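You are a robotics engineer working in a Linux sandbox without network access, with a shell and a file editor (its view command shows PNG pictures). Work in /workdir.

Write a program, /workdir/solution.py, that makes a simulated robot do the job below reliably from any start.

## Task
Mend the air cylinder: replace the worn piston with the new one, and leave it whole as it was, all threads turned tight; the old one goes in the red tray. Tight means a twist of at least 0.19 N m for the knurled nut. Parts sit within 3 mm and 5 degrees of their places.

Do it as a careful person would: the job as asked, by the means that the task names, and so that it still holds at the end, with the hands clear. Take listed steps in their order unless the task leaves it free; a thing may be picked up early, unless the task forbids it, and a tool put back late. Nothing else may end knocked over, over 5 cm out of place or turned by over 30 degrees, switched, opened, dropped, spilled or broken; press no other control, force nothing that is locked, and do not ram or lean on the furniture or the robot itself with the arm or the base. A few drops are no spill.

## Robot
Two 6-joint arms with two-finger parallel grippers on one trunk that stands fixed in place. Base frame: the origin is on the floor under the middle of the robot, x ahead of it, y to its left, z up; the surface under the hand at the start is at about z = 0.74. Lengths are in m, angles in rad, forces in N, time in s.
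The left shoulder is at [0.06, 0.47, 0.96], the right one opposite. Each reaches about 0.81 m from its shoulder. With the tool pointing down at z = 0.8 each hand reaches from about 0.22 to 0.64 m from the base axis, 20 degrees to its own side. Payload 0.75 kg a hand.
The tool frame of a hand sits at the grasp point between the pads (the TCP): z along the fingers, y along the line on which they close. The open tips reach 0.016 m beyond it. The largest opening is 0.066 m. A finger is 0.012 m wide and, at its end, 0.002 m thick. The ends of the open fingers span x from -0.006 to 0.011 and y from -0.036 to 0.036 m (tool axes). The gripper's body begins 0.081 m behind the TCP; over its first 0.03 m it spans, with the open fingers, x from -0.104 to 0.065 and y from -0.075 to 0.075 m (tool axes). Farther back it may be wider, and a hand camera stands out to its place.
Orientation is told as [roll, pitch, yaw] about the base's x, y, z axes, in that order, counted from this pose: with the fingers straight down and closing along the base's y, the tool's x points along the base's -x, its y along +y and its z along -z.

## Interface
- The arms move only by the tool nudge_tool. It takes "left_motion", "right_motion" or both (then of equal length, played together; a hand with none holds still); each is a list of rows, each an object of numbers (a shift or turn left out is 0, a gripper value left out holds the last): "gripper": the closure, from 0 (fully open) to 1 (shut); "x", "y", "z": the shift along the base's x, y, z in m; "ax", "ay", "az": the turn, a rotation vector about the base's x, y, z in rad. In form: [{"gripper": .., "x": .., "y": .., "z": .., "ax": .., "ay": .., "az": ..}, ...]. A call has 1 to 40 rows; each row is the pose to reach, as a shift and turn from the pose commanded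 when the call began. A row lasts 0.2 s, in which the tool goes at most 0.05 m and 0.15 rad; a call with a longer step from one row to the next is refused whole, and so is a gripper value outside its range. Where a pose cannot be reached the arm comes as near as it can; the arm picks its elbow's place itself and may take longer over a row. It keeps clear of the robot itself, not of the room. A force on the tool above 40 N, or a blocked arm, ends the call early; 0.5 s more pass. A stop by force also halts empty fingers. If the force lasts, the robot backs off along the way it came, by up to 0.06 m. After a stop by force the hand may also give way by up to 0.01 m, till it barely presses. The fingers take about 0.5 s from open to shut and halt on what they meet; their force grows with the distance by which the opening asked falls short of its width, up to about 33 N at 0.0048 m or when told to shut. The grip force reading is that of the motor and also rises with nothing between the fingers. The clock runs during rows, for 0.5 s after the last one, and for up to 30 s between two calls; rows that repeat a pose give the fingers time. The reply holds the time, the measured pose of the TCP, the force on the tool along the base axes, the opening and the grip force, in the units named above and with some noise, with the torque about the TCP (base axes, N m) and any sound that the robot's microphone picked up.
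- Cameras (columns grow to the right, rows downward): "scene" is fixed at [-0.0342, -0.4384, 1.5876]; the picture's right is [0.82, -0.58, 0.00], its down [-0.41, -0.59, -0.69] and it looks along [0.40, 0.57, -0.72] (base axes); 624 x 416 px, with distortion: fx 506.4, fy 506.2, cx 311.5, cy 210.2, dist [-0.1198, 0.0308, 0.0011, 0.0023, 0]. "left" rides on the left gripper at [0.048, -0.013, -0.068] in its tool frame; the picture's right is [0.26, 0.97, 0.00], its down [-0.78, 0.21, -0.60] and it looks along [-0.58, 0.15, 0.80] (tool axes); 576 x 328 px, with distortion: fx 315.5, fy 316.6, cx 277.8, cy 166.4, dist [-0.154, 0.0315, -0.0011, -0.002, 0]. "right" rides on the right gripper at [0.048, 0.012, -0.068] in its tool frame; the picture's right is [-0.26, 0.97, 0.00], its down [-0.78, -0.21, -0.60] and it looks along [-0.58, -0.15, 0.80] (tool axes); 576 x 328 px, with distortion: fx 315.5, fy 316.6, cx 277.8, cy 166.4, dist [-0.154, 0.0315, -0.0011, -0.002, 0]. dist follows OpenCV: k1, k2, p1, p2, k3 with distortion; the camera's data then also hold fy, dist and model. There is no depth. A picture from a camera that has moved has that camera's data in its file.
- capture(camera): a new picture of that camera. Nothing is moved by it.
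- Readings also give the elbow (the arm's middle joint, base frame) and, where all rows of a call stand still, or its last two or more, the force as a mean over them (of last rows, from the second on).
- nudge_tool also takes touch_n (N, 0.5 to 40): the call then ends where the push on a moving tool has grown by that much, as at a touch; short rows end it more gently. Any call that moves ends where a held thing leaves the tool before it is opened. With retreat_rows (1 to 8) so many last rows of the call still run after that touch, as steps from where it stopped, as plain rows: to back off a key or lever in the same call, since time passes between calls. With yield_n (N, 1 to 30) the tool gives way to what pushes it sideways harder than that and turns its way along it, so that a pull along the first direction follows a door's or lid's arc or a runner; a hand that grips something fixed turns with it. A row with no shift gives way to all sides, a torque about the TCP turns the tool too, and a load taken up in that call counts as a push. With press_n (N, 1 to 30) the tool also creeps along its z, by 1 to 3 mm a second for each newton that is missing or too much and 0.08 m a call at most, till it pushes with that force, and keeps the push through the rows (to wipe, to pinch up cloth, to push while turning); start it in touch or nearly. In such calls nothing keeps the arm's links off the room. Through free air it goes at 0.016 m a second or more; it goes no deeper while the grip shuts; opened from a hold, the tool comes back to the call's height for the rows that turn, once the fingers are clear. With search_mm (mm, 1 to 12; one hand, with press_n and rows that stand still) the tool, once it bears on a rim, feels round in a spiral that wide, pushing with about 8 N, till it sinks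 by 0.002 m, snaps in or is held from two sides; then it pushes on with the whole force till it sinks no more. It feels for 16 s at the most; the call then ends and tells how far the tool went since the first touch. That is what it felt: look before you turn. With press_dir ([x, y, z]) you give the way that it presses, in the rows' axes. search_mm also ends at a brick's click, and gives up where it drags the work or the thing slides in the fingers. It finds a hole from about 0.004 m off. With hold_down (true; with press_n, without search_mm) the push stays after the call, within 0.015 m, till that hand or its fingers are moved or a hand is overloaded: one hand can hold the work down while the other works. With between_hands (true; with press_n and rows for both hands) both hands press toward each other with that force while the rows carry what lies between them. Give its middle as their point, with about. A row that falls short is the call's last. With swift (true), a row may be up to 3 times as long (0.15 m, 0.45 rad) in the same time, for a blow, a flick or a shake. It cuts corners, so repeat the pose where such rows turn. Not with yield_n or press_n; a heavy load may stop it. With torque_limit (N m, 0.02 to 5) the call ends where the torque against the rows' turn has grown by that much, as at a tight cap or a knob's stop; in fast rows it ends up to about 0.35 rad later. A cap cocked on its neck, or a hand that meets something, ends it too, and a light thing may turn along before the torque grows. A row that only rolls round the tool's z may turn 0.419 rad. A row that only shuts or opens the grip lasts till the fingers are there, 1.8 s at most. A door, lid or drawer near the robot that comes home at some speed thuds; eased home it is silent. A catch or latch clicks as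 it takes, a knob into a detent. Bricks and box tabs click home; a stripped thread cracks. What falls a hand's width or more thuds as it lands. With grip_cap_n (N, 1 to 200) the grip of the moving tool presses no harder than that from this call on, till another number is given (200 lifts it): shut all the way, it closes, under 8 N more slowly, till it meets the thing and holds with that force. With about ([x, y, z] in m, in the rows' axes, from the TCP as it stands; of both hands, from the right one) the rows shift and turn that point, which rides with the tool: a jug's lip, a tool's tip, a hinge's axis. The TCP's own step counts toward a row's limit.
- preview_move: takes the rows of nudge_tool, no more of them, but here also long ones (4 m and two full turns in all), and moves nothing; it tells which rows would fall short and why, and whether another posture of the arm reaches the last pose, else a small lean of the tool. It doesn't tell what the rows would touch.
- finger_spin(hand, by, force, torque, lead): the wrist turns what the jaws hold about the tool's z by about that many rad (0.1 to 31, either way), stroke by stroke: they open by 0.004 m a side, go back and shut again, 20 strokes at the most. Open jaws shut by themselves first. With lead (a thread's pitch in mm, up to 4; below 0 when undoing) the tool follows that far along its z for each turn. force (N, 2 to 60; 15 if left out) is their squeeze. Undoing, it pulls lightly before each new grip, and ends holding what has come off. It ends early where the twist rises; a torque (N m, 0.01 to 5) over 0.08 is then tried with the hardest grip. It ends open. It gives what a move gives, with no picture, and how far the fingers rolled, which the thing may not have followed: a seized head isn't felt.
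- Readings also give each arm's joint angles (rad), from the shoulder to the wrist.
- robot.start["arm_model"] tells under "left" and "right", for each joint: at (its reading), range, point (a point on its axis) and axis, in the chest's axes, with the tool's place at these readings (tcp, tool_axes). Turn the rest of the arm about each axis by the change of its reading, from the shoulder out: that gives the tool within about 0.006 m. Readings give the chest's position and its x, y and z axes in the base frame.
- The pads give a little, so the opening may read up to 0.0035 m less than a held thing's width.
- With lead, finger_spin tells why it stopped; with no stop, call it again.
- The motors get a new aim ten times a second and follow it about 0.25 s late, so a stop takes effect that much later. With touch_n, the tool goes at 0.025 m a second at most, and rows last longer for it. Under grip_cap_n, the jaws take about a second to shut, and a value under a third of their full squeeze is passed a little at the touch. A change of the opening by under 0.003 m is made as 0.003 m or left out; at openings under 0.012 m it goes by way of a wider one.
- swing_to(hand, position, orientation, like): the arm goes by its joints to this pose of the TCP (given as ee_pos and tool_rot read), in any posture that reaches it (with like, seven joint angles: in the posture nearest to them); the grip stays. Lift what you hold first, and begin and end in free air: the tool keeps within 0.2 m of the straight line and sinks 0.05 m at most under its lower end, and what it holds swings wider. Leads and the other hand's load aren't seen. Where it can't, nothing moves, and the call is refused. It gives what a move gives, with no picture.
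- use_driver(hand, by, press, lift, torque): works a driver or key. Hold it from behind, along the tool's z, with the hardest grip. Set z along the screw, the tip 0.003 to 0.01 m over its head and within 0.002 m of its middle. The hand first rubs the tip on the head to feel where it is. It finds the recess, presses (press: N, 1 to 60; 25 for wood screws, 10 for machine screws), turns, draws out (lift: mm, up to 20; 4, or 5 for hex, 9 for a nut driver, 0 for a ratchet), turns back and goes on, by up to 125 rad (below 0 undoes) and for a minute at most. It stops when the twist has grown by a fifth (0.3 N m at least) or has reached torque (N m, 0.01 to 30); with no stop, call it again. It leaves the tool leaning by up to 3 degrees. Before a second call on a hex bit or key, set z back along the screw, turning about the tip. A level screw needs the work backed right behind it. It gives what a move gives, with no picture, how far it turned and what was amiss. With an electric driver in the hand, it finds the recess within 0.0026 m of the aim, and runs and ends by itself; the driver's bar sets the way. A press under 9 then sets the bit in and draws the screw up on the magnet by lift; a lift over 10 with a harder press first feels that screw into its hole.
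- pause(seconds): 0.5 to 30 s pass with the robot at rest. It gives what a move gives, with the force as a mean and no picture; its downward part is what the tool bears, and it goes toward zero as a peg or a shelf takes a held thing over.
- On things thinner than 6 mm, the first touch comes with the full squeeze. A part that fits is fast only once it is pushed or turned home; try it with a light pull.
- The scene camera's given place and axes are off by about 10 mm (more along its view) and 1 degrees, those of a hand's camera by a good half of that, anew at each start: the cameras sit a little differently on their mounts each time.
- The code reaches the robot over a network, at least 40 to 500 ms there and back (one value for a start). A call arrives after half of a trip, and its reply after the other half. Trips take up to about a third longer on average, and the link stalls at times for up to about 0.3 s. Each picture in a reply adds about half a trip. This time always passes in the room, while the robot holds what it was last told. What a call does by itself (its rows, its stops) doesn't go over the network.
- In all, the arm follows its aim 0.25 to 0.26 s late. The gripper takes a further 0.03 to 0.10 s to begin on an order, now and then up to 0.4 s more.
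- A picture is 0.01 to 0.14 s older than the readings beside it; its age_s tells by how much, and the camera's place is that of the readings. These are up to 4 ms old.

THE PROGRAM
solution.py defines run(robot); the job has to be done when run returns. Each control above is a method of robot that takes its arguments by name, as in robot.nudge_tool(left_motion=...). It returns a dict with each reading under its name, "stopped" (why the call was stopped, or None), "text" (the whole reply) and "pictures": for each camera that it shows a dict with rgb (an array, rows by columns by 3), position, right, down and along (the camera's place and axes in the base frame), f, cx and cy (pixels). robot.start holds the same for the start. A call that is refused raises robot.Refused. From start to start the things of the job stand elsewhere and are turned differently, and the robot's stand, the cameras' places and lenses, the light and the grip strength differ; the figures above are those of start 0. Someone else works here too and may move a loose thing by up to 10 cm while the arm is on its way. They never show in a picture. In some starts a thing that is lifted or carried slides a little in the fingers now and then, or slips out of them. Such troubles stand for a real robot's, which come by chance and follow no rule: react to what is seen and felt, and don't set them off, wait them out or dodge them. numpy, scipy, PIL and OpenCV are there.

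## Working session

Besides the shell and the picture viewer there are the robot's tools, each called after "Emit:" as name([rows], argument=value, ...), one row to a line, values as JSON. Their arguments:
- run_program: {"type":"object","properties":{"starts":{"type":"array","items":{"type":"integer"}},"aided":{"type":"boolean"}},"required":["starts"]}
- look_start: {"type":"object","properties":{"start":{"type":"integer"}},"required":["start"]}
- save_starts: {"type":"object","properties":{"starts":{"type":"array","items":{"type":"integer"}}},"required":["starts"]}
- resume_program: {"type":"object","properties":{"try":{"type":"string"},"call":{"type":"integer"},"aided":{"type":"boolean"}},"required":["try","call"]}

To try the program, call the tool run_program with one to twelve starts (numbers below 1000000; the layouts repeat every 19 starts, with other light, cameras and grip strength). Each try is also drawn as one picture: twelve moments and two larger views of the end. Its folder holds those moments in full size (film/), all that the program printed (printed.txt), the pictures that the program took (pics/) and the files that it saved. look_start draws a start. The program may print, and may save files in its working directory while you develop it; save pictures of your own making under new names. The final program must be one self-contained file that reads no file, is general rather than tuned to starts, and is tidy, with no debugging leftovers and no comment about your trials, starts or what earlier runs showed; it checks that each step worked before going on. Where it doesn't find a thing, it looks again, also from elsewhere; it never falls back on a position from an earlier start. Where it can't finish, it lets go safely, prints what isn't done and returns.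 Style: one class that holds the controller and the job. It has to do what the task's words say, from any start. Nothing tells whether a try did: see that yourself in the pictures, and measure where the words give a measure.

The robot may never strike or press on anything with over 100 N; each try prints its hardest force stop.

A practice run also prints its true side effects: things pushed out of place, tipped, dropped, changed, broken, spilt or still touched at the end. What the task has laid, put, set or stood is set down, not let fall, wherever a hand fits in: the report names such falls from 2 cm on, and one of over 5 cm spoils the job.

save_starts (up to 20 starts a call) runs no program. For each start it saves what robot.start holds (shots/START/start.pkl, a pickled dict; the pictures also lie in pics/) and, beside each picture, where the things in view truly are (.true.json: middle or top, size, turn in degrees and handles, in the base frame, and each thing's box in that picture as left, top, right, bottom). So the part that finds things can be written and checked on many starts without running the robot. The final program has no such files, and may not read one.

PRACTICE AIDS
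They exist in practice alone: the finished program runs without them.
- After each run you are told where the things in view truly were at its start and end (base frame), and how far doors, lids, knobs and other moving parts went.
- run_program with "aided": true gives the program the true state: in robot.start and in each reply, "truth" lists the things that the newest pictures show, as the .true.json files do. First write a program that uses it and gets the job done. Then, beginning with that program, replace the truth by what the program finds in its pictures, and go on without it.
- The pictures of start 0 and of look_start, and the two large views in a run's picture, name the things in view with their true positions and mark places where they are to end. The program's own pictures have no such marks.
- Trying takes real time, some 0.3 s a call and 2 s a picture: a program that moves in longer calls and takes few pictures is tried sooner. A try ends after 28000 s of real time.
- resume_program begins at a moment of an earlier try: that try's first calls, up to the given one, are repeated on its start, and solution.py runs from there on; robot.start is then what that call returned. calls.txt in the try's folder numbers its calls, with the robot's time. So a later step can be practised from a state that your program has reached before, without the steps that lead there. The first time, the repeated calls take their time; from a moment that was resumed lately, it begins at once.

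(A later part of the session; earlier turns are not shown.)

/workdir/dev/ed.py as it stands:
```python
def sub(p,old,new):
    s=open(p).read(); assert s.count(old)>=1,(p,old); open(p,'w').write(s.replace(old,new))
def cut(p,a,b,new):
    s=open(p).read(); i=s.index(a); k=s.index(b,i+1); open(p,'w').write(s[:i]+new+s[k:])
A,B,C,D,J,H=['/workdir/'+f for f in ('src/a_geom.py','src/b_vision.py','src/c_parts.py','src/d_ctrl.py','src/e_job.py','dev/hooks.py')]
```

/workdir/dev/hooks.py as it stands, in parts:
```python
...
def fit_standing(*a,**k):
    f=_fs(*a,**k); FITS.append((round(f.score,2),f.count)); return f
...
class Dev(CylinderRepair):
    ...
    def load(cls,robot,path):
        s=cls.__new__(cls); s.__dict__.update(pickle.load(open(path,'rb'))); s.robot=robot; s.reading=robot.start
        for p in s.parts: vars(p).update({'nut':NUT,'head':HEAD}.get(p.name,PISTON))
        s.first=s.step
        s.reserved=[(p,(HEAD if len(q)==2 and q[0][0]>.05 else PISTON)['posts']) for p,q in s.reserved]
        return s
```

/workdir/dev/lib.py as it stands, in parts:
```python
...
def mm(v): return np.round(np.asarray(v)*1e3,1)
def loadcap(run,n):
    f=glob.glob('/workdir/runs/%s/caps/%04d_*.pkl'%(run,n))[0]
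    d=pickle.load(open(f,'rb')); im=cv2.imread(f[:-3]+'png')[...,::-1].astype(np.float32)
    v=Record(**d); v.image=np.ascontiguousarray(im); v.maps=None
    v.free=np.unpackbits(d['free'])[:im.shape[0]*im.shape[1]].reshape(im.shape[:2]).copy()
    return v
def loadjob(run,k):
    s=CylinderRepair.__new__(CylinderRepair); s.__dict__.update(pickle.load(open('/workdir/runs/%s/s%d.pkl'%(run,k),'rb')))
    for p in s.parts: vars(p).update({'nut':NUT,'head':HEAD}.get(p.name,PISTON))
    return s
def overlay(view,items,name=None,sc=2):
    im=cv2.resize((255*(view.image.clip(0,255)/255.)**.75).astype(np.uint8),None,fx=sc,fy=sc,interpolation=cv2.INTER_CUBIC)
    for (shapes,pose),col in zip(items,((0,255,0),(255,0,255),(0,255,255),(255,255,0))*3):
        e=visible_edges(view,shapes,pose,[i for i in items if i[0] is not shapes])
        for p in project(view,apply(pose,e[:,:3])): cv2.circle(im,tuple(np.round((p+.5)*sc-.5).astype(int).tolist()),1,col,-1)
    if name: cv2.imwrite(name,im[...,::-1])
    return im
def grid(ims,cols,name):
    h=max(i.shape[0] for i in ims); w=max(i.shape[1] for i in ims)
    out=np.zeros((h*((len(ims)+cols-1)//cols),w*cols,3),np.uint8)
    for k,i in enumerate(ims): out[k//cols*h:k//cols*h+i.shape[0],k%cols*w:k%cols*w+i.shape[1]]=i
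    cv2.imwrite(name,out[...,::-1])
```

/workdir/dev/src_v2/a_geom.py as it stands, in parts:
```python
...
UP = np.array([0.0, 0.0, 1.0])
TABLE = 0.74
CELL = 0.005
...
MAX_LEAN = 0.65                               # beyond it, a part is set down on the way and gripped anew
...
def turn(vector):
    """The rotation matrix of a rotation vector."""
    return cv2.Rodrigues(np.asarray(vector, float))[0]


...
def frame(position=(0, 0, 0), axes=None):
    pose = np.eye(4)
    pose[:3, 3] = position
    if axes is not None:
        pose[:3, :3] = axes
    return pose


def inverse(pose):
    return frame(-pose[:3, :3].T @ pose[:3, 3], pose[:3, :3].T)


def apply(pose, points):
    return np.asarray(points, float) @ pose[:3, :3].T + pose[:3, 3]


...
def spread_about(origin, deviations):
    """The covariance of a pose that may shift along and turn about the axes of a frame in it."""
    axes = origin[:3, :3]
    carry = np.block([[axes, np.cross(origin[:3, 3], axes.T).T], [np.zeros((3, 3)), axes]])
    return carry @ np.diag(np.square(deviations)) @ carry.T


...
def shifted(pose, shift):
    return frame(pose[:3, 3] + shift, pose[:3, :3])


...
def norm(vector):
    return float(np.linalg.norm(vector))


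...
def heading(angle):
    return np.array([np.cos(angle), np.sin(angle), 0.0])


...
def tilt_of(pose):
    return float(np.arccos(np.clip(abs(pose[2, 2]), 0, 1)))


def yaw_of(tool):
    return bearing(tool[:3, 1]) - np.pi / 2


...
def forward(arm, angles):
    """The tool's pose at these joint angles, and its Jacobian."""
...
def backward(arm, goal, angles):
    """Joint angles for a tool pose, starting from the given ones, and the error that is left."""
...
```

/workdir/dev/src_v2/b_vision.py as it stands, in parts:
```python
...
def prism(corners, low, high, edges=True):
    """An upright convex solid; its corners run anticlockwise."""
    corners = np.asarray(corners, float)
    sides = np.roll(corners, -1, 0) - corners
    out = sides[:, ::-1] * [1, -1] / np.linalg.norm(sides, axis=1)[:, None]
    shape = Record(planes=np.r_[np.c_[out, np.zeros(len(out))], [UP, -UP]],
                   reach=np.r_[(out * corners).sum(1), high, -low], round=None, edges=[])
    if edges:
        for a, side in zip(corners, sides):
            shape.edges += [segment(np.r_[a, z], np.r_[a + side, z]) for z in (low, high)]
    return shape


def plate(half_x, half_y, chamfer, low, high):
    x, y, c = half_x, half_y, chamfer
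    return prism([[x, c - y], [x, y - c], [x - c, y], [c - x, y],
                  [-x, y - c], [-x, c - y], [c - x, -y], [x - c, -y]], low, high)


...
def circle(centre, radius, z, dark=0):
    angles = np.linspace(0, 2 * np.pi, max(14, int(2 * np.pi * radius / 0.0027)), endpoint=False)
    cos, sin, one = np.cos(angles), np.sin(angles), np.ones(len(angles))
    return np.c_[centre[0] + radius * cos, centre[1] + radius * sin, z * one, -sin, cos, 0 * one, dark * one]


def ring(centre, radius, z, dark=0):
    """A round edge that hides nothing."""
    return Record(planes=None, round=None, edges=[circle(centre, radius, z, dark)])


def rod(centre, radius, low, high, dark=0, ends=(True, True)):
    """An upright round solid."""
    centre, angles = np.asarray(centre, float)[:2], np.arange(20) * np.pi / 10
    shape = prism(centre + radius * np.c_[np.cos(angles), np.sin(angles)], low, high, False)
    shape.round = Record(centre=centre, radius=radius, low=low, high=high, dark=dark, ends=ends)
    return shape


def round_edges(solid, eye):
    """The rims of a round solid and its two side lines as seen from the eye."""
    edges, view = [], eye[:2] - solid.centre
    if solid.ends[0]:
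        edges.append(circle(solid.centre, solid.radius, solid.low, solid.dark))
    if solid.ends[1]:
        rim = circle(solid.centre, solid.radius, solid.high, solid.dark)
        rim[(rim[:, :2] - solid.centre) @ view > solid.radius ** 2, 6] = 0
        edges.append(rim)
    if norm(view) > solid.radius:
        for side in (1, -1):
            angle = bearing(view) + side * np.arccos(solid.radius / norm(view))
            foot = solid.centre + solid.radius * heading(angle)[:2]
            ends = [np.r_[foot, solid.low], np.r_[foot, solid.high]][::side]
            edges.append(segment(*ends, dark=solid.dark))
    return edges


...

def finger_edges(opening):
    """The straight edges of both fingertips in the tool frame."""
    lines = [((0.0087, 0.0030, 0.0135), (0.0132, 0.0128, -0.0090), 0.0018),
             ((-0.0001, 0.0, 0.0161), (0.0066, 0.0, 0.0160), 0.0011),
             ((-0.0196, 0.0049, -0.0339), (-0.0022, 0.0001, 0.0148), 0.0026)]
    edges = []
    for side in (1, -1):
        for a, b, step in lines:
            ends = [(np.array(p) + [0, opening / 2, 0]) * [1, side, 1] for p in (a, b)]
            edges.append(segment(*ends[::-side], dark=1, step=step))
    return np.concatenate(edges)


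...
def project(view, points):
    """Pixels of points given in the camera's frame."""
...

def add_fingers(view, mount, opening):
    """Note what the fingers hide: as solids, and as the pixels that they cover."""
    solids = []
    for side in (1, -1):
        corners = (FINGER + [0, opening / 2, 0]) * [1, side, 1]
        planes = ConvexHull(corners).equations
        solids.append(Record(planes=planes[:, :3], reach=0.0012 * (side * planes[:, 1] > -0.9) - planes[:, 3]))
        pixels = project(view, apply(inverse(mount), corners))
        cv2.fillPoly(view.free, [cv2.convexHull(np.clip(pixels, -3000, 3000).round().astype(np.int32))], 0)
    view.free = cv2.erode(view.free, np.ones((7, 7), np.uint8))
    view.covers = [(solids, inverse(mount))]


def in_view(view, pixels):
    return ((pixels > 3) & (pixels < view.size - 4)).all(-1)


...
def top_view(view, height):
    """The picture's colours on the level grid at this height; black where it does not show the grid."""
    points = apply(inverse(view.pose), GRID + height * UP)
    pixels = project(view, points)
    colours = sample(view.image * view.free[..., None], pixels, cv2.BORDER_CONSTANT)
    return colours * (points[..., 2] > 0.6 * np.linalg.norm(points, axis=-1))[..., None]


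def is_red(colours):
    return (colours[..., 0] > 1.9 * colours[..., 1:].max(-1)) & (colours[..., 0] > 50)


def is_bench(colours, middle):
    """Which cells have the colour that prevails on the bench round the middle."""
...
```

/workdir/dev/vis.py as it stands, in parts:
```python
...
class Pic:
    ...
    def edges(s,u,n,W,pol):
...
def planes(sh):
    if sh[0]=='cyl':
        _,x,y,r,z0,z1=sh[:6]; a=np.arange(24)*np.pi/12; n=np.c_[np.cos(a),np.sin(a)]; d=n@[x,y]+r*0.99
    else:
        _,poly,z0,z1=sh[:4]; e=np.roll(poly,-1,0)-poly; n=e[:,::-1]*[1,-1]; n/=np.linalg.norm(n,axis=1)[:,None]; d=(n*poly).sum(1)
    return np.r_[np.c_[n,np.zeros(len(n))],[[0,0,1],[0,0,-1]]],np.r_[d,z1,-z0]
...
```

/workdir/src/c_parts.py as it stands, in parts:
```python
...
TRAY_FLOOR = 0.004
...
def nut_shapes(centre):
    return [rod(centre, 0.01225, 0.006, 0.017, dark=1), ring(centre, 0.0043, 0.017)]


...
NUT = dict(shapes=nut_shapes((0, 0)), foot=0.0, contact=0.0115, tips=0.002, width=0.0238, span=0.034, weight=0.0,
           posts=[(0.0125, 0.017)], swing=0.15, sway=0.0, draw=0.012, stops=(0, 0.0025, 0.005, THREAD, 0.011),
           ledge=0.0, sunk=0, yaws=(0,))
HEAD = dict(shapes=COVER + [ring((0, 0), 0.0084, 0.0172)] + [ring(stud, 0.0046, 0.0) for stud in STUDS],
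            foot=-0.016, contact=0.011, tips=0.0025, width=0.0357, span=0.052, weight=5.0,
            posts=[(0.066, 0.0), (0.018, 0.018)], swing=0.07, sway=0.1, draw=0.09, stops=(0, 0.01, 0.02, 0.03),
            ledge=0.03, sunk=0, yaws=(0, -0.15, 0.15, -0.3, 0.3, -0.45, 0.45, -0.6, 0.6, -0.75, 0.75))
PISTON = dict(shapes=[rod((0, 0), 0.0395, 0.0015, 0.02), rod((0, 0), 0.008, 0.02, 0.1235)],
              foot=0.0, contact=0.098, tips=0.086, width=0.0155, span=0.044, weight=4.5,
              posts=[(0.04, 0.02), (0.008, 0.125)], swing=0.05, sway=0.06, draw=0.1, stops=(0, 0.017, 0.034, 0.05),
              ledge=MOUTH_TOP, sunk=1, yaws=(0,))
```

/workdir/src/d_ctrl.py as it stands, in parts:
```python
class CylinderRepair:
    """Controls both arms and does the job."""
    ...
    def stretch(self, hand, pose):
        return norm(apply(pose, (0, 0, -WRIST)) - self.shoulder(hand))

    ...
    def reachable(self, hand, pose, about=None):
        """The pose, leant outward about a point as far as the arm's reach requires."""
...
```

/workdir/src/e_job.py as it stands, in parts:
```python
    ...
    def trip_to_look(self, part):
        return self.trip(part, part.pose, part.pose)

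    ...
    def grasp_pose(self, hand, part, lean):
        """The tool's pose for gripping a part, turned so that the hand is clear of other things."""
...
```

View /tmp/o.png

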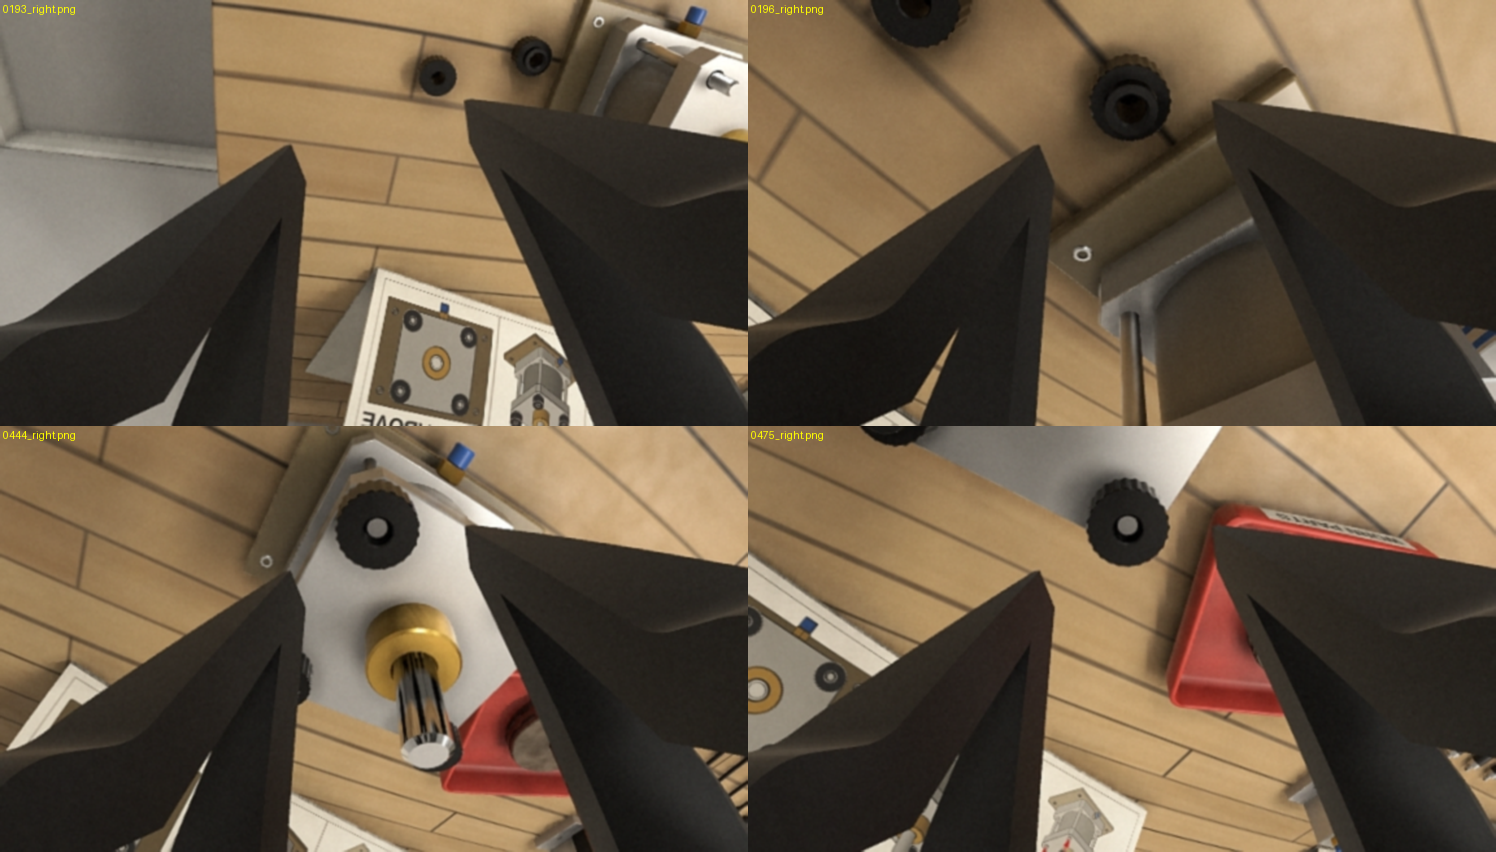

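```bash
cd /workdir; cat > /tmp/t.py <<'E'
exec(open('/workdir/dev/lib.py').read())
import os,re
run='026_start4'; j=loadjob(run,3)
ims=[]
for n in (232,233,234):
    v=loadcap(run,n)
    if v.camera!='left': v.pose=j.corrections[v.camera]@v.pose
    ims.append(cv2.resize(v.image.clip(0,255).astype(np.uint8),(440,290)))
    foot,rim=top_view(v,TABLE+TRAY_FLOOR),top_view(v,TABLE+.03); m=j.tray[:3,3]
    o=(foot*.6).astype(np.uint8); o[is_red(foot)&is_red(rim)]=(255,0,255); o[is_bench(foot,m)|is_bench(rim,m),1]=220
    cv2.circle(o,(int((m[1]+.55)/CELL),int((m[0]-.1)/CELL)),15,(255,255,255))
    ims.append(cv2.resize(o[::-1,::-1].copy(),None,fx=2,fy=2,interpolation=0))
ims=ims[0::2]+ims[1::2]
grid(ims,3,'/tmp/o.png')
# piston colours
for run in ['026_start%d'%s for s in (2,4,5,10,15)]+['024_start18']:
    j=loadjob(run,1); out={}
    for f in sorted(glob.glob('runs/%s/caps/*.pkl'%run)):
        n=int(os.path.basename(f)[:4]); d=pickle.load(open(f,'rb'))
        if d['cyl'] is None or n<42: continue
        v=None
        for t in d['truth'] or []:
            if 'piston' in t['name'] and t['centre'][2]<.81 and t['tilt']<3:
                v=v or loadcap(run,n)
                if v.camera=='scene' and not hasattr(v,'c'): v.pose=j.corrections['scene']@v.pose; v.c=1
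                hd=[t for t in pickle.load(open(sorted(glob.glob('runs/%s/caps/*_scene.pkl'%run))[0],'rb'))['truth'] if t['name']=='cylinder head'][0]
                c=np.array(t['centre'])-np.r_[np.array(hd['centre'][:2])-j.cylinder[:2,3],.0625]
                pts=apply(inverse(v.pose),circle((0,0),.026,.02)[:,:3]+c); px=project(v,pts); ok=in_view(v,px)&(pts[:,2]>.02)
                px=px[ok].round().astype(int); px=px[v.free[px[:,1],px[:,0]]>0]
                if len(px)<40: continue
                col=np.median(v.image[px[:,1],px[:,0]],0); tv=top_view(v,TABLE); b=is_bench(tv,c)
                if b.sum()<50: continue
                out.setdefault((t['name'][:3],v.camera=='scene'),[]).append(np.r_[col/np.median(tv[b],0),col[2]/col[0]])
    for k,x in out.items():
        x=np.array(x); print(run,k,len(x),'blue/bench',np.percentile(x[:,2],[0,10,50,90,100]).round(2),'B/R',np.percentile(x[:,3],[0,50,100]).round(2),'rel tint',np.percentile(x[:,2]/x[:,0],[0,50,100]).round(2))
E
python3 /tmp/t.py
```

```text
026_start2 ('new', True) 4 blue/bench [0.48 0.48 0.74 1.01 1.01] B/R [0.61 0.73 0.86] rel tint [1.03 1.23 1.44]
026_start2 ('new', False) 10 blue/bench [1.15 1.31 1.38 1.67 1.7 ] B/R [0.89 0.91 0.94] rel tint [1.5  1.53 1.59]
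026_start2 ('wor', True) 2 blue/bench [0.57 0.59 0.66 0.72 0.74] B/R [0.53 0.55 0.58] rel tint [0.89 0.93 0.98]
026_start2 ('wor', False) 3 blue/bench [0.61 0.62 0.66 0.67 0.67] B/R [0.69 0.69 0.7 ] rel tint [1.14 1.14 1.16]
026_start4 ('new', True) 10 blue/bench [0.47 1.37 1.6  1.74 1.74] B/R [0.96 0.97 0.99] rel tint [1.58 1.6  1.63]
026_start4 ('new', False) 27 blue/bench [1.52 1.52 1.59 1.69 1.8 ] B/R [0.99 1.   1.01] rel tint [1.42 1.52 1.56]
026_start5 ('new', True) 4 blue/bench [1.43 1.44 1.5  1.54 1.54] B/R [1.03 1.04 1.04] rel tint [1.57 1.57 1.58]
026_start5 ('new', False) 5 blue/bench [1.31 1.35 1.42 2.02 2.11] B/R [1.   1.   1.05] rel tint [1.39 1.58 1.6 ]
026_start5 ('wor', True) 2 blue/bench [0.6  0.61 0.65 0.69 0.7 ] B/R [0.77 0.77 0.77] rel tint [1.17 1.17 1.18]
026_start5 ('wor', False) 4 blue/bench [0.64 0.65 0.68 0.72 0.74] B/R [0.75 0.77 0.8 ] rel tint [1.14 1.18 1.18]
026_start10 ('new', True) 4 blue/bench [1.23 1.26 1.35 1.36 1.36] B/R [0.81 0.81 0.81] rel tint [1.56 1.57 1.59]
026_start10 ('new', False) 5 blue/bench [1.3  1.32 1.36 2.24 2.41] B/R [0.82 0.84 1.  ] rel tint [1.51 1.53 1.63]
026_start10 ('wor', True) 2 blue/bench [0.52 0.53 0.57 0.61 0.62] B/R [0.6  0.6  0.61] rel tint [1.17 1.18 1.19]
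026_start10 ('wor', False) 5 blue/bench [0.58 0.59 0.63 0.69 0.71] B/R [0.6  0.67 0.7 ] rel tint [1.09 1.19 1.21]
026_start15 ('new', True) 4 blue/bench [0.63 0.63 0.64 1.03 1.2 ] B/R [0.99 1.03 1.05] rel tint [1.5  1.55 1.59]
026_start15 ('new', False) 6 blue/bench [1.27 1.29 1.55 2.3  2.67] B/R [0.99 1.05 1.11] rel tint [1.45 1.59 1.61]
026_start15 ('wor', True) 2 blue/bench [0.53 0.54 0.59 0.63 0.64] B/R [0.8 0.8 0.8] rel tint [1.2  1.21 1.21]
026_start15 ('wor', False) 9 blue/bench [0.57 0.59 0.71 0.77 0.81] B/R [0.75 0.75 0.83] rel tint [1.07 1.14 1.2 ]
024_start18 ('new', True) 14 blue/bench [1.51 1.52 1.53 1.54 1.55] B/R [0.9  0.92 0.92] rel tint [1.56 1.59 1.6 ]
024_start18 ('new', False) 47 blue/bench [1.49 1.55 1.66 1.73 1.83] B/R [0.88 0.91 0.92] rel tint [1.53 1.59 1.61]
```

View /tmp/o.png

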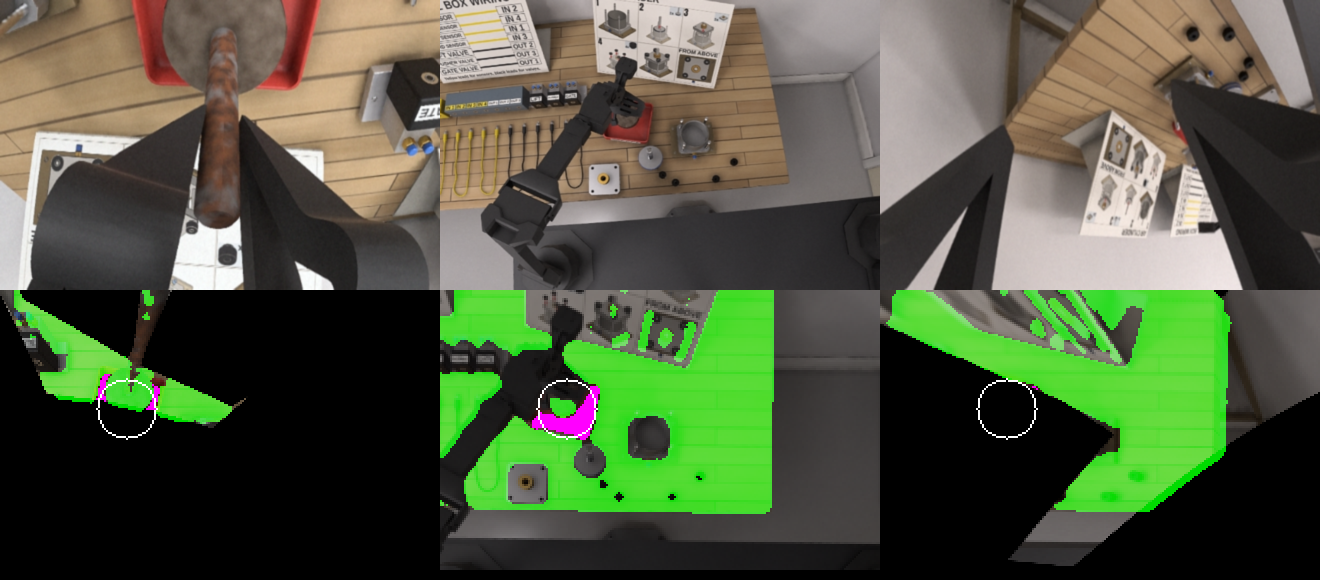

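```bash
cd /workdir; ls runs/026_start3/*.pkl; cat > /tmp/t.py <<'E'
exec(open('/workdir/dev/lib.py').read())
s=CylinderRepair.__new__(CylinderRepair); s.__dict__.update(pickle.load(open(sorted(glob.glob('runs/026_start3/l*.pkl'),key=lambda f:int(f.split('/l')[1][:-4]))[-1],'rb')))
for p in s.parts: vars(p).update({'nut':NUT,'head':HEAD}.get(p.name,PISTON))
h='left'; a=s.arms[h]; print(a.errors[:9])
for part in s.nuts[1:]:
    trip=s.trip_to_look(part); print(trip.hand,trip.lean)
    if trip.hand!=h: continue
    grasp = s.grasp_pose(trip.hand, part, min(trip.lean, MAX_LEAN))
    back = part.contact * (0.2 + np.sin(tilt_of(grasp))) * heading(yaw_of(grasp))
    g=s.reachable(trip.hand, shifted(grasp, 0.05 * UP - back)); print(s.stretch(h,g),tilt_of(g))
    q,e=backward(a,shifted(g,-a.errors[6:9]),np.r_[a.angles[:5],0]+a.errors[:6]); print(q,e)
    for q4 in (.035,.1,.2,.3,.4):
        q[2]=q4; P=shifted(forward(a,q)[0],a.errors[6:9]); print(q4,s.stretch(h,P))
print(a.points, a.zero)
E
python3 /tmp/t.py
```

```text
runs/026_start3/l50.pkl
runs/026_start3/s0.pkl
runs/026_start3/s1.pkl
[ 0.0046 -0.0001  0.0006  0.0209 -0.0021 -0.0237 -0.0029 -0.0062  0.0011]
left 0.05000000000000021
0.6005752292743043 0.06999999999999985
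[ 0.8418  1.0018  0.4588 -0.      1.6118  0.0007] 4.186309632212004e-07
0.035 0.6037594641556986
0.1 0.605034613520106
0.2 0.6057484655500731
0.3 0.6049484077273526
0.4 0.6026364403602205
left 0.0
0.5682517874756914 1.4901161193847656e-08
[ 0.9438  0.7671  0.9042 -0.      1.4711  0.0007] 1.43326076319783e-08
0.035 0.6037220442789033
0.1 0.6049966362283348
0.2 0.6057097107960576
0.3 0.6049089742944099
0.4 0.6025964287361751
right 0.0
[[0.0598 0.47   0.912 ]
 [0.0598 0.47   0.9601]
 [0.1333 0.4069 1.2502]
 [0.2847 0.2768 1.2377]
 [0.3604 0.2118 1.2314]
 [0.3591 0.2127 1.1266]] [ 0.7097  0.1262  1.5074  0.0018  1.5228 -0.7062]
```

```bash
cd /workdir; cat > dev/moved.py <<'E'
import pickle,glob,os,sys,numpy as np
for run in sys.argv[1:]:
    last={}; prev=None
    for f in sorted(glob.glob('%s/caps/*.pkl'%run)):
        d=pickle.load(open(f,'rb'))
        for t in d['truth'] or []:
            if t['name'] in('new piston','red tray') and 'centre' in t:
                c=np.array(t['centre']); k=t['name']
                if k in last and np.linalg.norm(c-last[k][0])>.01 and abs(c[2]-last[k][0][2])<.002 and last[k][2]: print(run,k,last[k][1],os.path.basename(f),last[k][0],c,t['yaw'],None if 'tool' not in d else d['tool'][:3,3].round(2)); 
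                last[k]=(c,os.path.basename(f),c[2]<.81)
E
python3 dev/moved.py runs/026_* runs/024_*; grep "^==" runs/026_start4/dev.log; cat > /tmp/t.py <<'E'
exec(open('/workdir/dev/lib.py').read())
ims=[]
for run,n,c in (('026_start10',196,(-.01,-.097)),('026_start10',409,(-.01,-.097)),('026_start10',193,(-.01,-.097))):
  v=loadcap(run,n)
  for r in (.007,.0075,.008,.0085):
    sh=nut_shapes((0,0))[:1]+[rod((0,0),r,0,.006,dark=0),ring((0,0),.0043,0)]
    P=frame(v.cyl[:3,3]+(c[0],c[1],-.098+.017),turn((np.pi,0,0)))
    f=fit_standing(v,sh,[P],20,[.004,.004,.002,.01,.01,.1]); print(n,r,round(f.score,2),f.count,mm(f.place[:3,3]-P[:3,3]))
    if r in(.0075,):
        o=overlay(v,[(sh,f.pose)],sc=5); p=(project(v,f.pose[:3,3])*5).astype(int); ims.append(o[max(p[1]-220,0):p[1]+220,max(p[0]-220,0):p[0]+220])
grid(ims,3,'/tmp/o.png')
E
python3 /tmp/t.py
```

```text
runs/026_start4 new piston 0220_left.pkl 0224_left.pkl [0.347 0.23  0.802] [0.373 0.183 0.802] 65.0 [0.39 0.06 0.92]
== #0 t=0.0 finding the parts cpu 1
== #45 t=111.2 taking off the nuts cpu 26
== #198 t=585.5 lifting off the head cpu 37
== #220 t=644.4 putting the worn piston in the tray cpu 40
== #282 t=764.3 fitting the new piston cpu 51
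196 0.007 0.31 28 [-0.3 -3.1  0.3]
196 0.0075 0.41 38 [-0.3  0.2 -0.3]
196 0.008 0.54 50 [-0.2  0.7 -0.9]
196 0.0085 0.36 34 [-0.1  0.4 -1.2]
409 0.007 0.27 24 [-0.9 -0.4 -0.8]
409 0.0075 0.33 30 [-0.8  0.2 -0.6]
409 0.008 0.46 43 [-0.8  0.5 -0.6]
409 0.0085 0.36 34 [-0.6  0.7  1. ]
193 0.007 0.62 57 [-0.5  0.9 -0.4]
193 0.0075 0.63 59 [-0.4  1.  -0.5]
193 0.008 0.61 58 [-0.3  1.3 -0.5]
193 0.0085 0.51 49 [-0.2  1.5  0.1]
```

View /tmp/o.png

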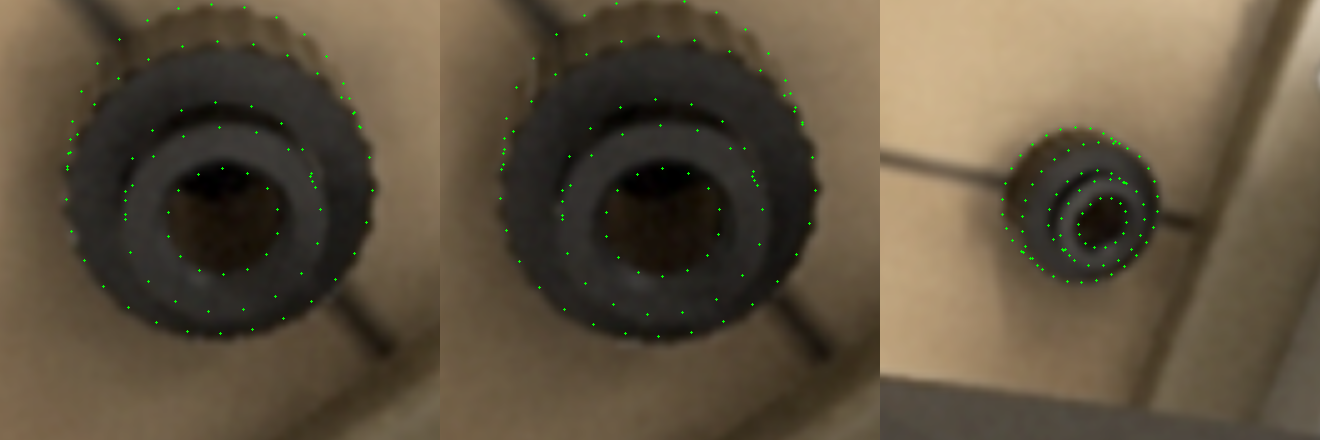

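```bash
cd /workdir; cat > /tmp/e.py <<'E'
exec(open('/workdir/dev/ed.py').read())
# ---- vision
sub(B,'''reach=np.r_[(out * corners).sum(1), high, -low], round=None, edges=[])''','''reach=np.r_[(out * corners).sum(1), high, -low], round=None, edges=[],
                   corners=np.array([[*corner, z] for corner in corners for z in (low, high)]))''')
sub(B,'''def plate(''','''def box(low, high):
    return prism([[high[0], low[1]], high[:2], [low[0], high[1]], low[:2]], low[2], high[2])


def plate(''')
cut(B,'''    if solid.ends[0]:
        edges.append(circle(''','''    if norm(view) > solid.radius:''','''    for shown, z, outside in zip(solid.ends, (solid.low, solid.high), (-1, 1)):
        if shown:
            above = np.sign(eye[2] - z)
            rim = circle(solid.centre, solid.radius, z, solid.dark * above)
            rim[((rim[:, :2] - solid.centre) @ view > solid.radius ** 2) == (above == outside), 6] = 0
            edges.append(rim)
''')
sub(B,'''def finger_edges(''','''def gaps(points, things):
    """For each point, about how far it is outside these things, given as (shapes, pose)."""
    return np.min([(apply(inverse(pose), points) @ shape.planes.T - shape.reach).max(-1)
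                   for shapes, pose in things for shape in shapes if shape.planes is not None], 0)


def finger_edges(''')
sub(B,'''        pixels = project(view, apply(inverse(mount), corners))
        cv2.fillPoly(view.free, [cv2.convexHull(np.clip(pixels, -3000, 3000).round().astype(np.int32))], 0)
''','''        blank(view, apply(inverse(mount), corners))
''')
sub(B,'''def add_fingers(''','''def blank(view, corners):
    """Mark the pixels of a convex solid, given by its corners in the camera's frame, as not to be used."""
    pixels = np.clip(project(view, corners), -3000, 3000).round().astype(np.int32)
    cv2.fillPoly(view.free, [cv2.convexHull(pixels)], 0)


def add_fingers(''')
E
python3 /tmp/e.py; grep -n "near nut\|scan.*nut" runs/024_start13/dev.log | cut -c1-150 | head -12; cat > /tmp/t.py <<'E'
exec(open('/workdir/dev/lib.py').read())
import re
def nut(centre=(0,0),base=False):
    return [rod(centre, 0.01225, 0.006, 0.017, dark=1), ring(centre, 0.0045, 0.017), rod(centre,.008,0,.006,dark=0,ends=(True,base)), ring(centre,.0045,0)]
def test(v,c,sh,show=None):
    out=[]; O=np.concatenate([s.corners for s in sh if s.planes is not None])
    for tilt in (0,.9,np.pi/2,np.pi):
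        poses=[]
        for yaw in (np.arange(12)*np.pi/6 if 0<tilt<3 else [0]):
            P=frame(axes=turn(yaw*UP)@turn((0,tilt,0))); o=apply(P,O); poses.append(shifted(P,np.r_[c[:2],TABLE]-np.r_[o.mean(0)[:2],o[:,2].min()]))
        sp=spread_about(frame((0,0,.0085),turn((0,-tilt,0))),[.004,.004,.0012,.02,.02,.3])
        f=fit_standing(v,sh,poses,30,sp); out.append('%.2f/%d/%.1f'%(f.score,f.count,mm(apply(f.place,O)[:,2].min()-TABLE)))
    return out
cases=[('026_start10',n,(-.01,-.097)) for n in (193,196,198,409)]
for run in ('026_start10','026_start2','026_start4','026_start5','026_start15'):
    for l in open('runs/%s/dev.log'%run):
        m=re.search(r'#(\d+) near nut .*\)\] \[ *(\S+) +(\S+) +(\S+) *\] err.*/0$',l)
        if m and float(m.group(4))<-90: cases.append((run,int(m.group(1)),(float(m.group(2))/1e3,float(m.group(3))/1e3)))
for run,n,c in cases[:4]+cases[4::3]:
    v=loadcap(run,n); c=v.cyl[:2,3]+c
    print(run,n,*test(v,c,nut()),'|',*test(v,c,nut(base=True)))
E
python3 /tmp/t.py
```

```text
16: #48 near nut [(0.89, 54), (0.87, 53)] [-38.8 -37.4   0.7] err [-0.8  0.5  1.2] tilt 0.1/0
32: #87 near nut [(0.92, 56)] [  11.3 -167.7  -98.2] err [-2.8  0.3 -0.7] tilt 0.1/0
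35: #91 near nut [(0.87, 53), (0.87, 53)] [38.3 37.2 -0.4] err [ 0.3 -0.8  0.1] tilt 0.1/0
50: #129 near nut [(0.85, 52)] [-138.7 -228.1  -98. ] err [-4.7  2.9 -0.5] tilt 0.1/0
53: #133 near nut [(0.84, 52), (0.84, 52)] [-37.7  38.7   0.5] err [0.3 0.7 1. ] tilt 0.3/0
69: #172 near nut [(0.9, 56)] [ -19.4 -217.7  -98.3] err [-3.4  0.3 -0.8] tilt 0.1/0
72: #176 near nut [(0.9, 55), (0.89, 54)] [ 37.  -38.7  -0.1] err [-1.1 -0.7  0.4] tilt 0.2/0
87: #212 near nut [(0.32, 7)] None NONE err [ 14.2 -49.  165.9] tilt 0.2/90
88: #212 scan right nut [(0.53, 34)] None 
89: #215 scan right nut [(0.55, 35)] None 
90: #217 scan scene nut [(0.8, 51)] [ 259.  -127.8  -98. ] err [214.  -28.8  -3.5] tilt 0.0/90
93: #225 near nut [(0.39, 21)] None NONE err [245.   40.2  -0.5] tilt 0.0/0
026_start10 193 0.81/51/-0.3 0.75/47/-0.3 0.55/41/0.1 0.88/75/-0.1 | 0.81/51/-0.3 0.75/47/-0.3 0.55/41/0.1 0.86/82/-0.1
026_start10 196 0.55/34/-1.4 0.52/32/0.1 0.45/35/0.0 0.80/67/0.1 | 0.55/34/-1.4 0.52/32/0.1 0.45/35/0.0 0.80/74/0.1
026_start10 198 0.53/33/-1.3 0.54/34/-0.7 0.37/29/-0.0 0.80/67/0.1 | 0.53/33/-1.3 0.54/34/-0.7 0.37/29/-0.0 0.80/74/0.1
026_start10 409 0.39/24/-1.2 0.49/31/0.1 0.39/30/0.1 0.76/64/0.3 | 0.39/24/-1.2 0.49/31/0.1 0.39/30/0.1 0.76/71/0.2
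026_start10 84 0.79/48/0.3 0.40/28/0.0 0.45/35/-0.3 0.35/29/0.5 | 0.79/48/0.3 0.40/28/0.0 0.45/35/-0.3 0.38/35/-0.2
026_start10 303 0.75/46/0.5 0.44/27/0.3 0.39/30/-0.1 0.37/31/0.3 | 0.75/46/0.5 0.44/27/0.3 0.39/30/-0.1 0.37/34/0.2
026_start2 79 0.82/51/0.1 0.48/30/-0.1 0.41/33/0.1 0.24/20/0.1 | 0.82/51/0.1 0.48/30/-0.1 0.40/36/0.2 0.31/29/0.6
026_start2 178 0.89/54/0.4 0.60/37/-0.0 0.56/43/-0.3 0.33/27/0.4 | 0.89/54/0.4 0.60/37/-0.0 0.56/43/-0.3 0.24/22/-0.2
026_start2 353 0.85/53/-0.1 0.51/32/0.0 0.39/31/0.2 0.38/32/0.6 | 0.85/53/-0.1 0.51/32/0.0 0.35/26/0.5 0.33/31/0.6
026_start4 117 0.85/53/0.2 0.67/42/0.2 0.42/33/0.3 0.33/28/0.4 | 0.85/53/0.2 0.67/42/0.2 0.39/30/-0.1 0.31/29/-0.3
026_start5 83 0.87/53/-0.1 0.53/33/-0.2 0.46/36/0.1 0.25/21/0.2 | 0.87/53/-0.1 0.53/33/-0.2 0.42/33/-0.1 0.27/25/-0.0
026_start5 198 0.90/56/0.6 0.60/37/0.2 0.50/40/-0.1 0.43/36/0.4 | 0.90/56/0.6 0.60/37/0.2 0.41/37/-0.1 0.38/35/-0.2
026_start5 377 0.90/56/-0.3 0.49/31/-0.1 0.38/30/0.2 0.29/24/-0.4 | 0.90/56/-0.3 0.49/31/-0.1 0.37/28/0.5 0.33/30/-0.3
026_start15 123 0.84/51/0.1 0.50/31/-0.0 0.41/33/0.1 0.31/26/-0.1 | 0.84/51/0.1 0.50/31/-0.0 0.32/24/0.1 0.30/28/-0.2
026_start15 291 0.90/56/-0.5 0.55/34/-0.1 0.41/31/0.2 0.43/36/1.0 | 0.90/56/-0.5 0.55/34/-0.1 0.41/31/0.2 0.38/36/1.0
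026_start15 398 0.74/46/0.0 0.47/29/0.4 0.36/27/0.2 0.34/28/-0.1 | 0.74/46/0.0 0.47/29/0.4 0.40/30/-0.2 0.34/32/-0.1
```

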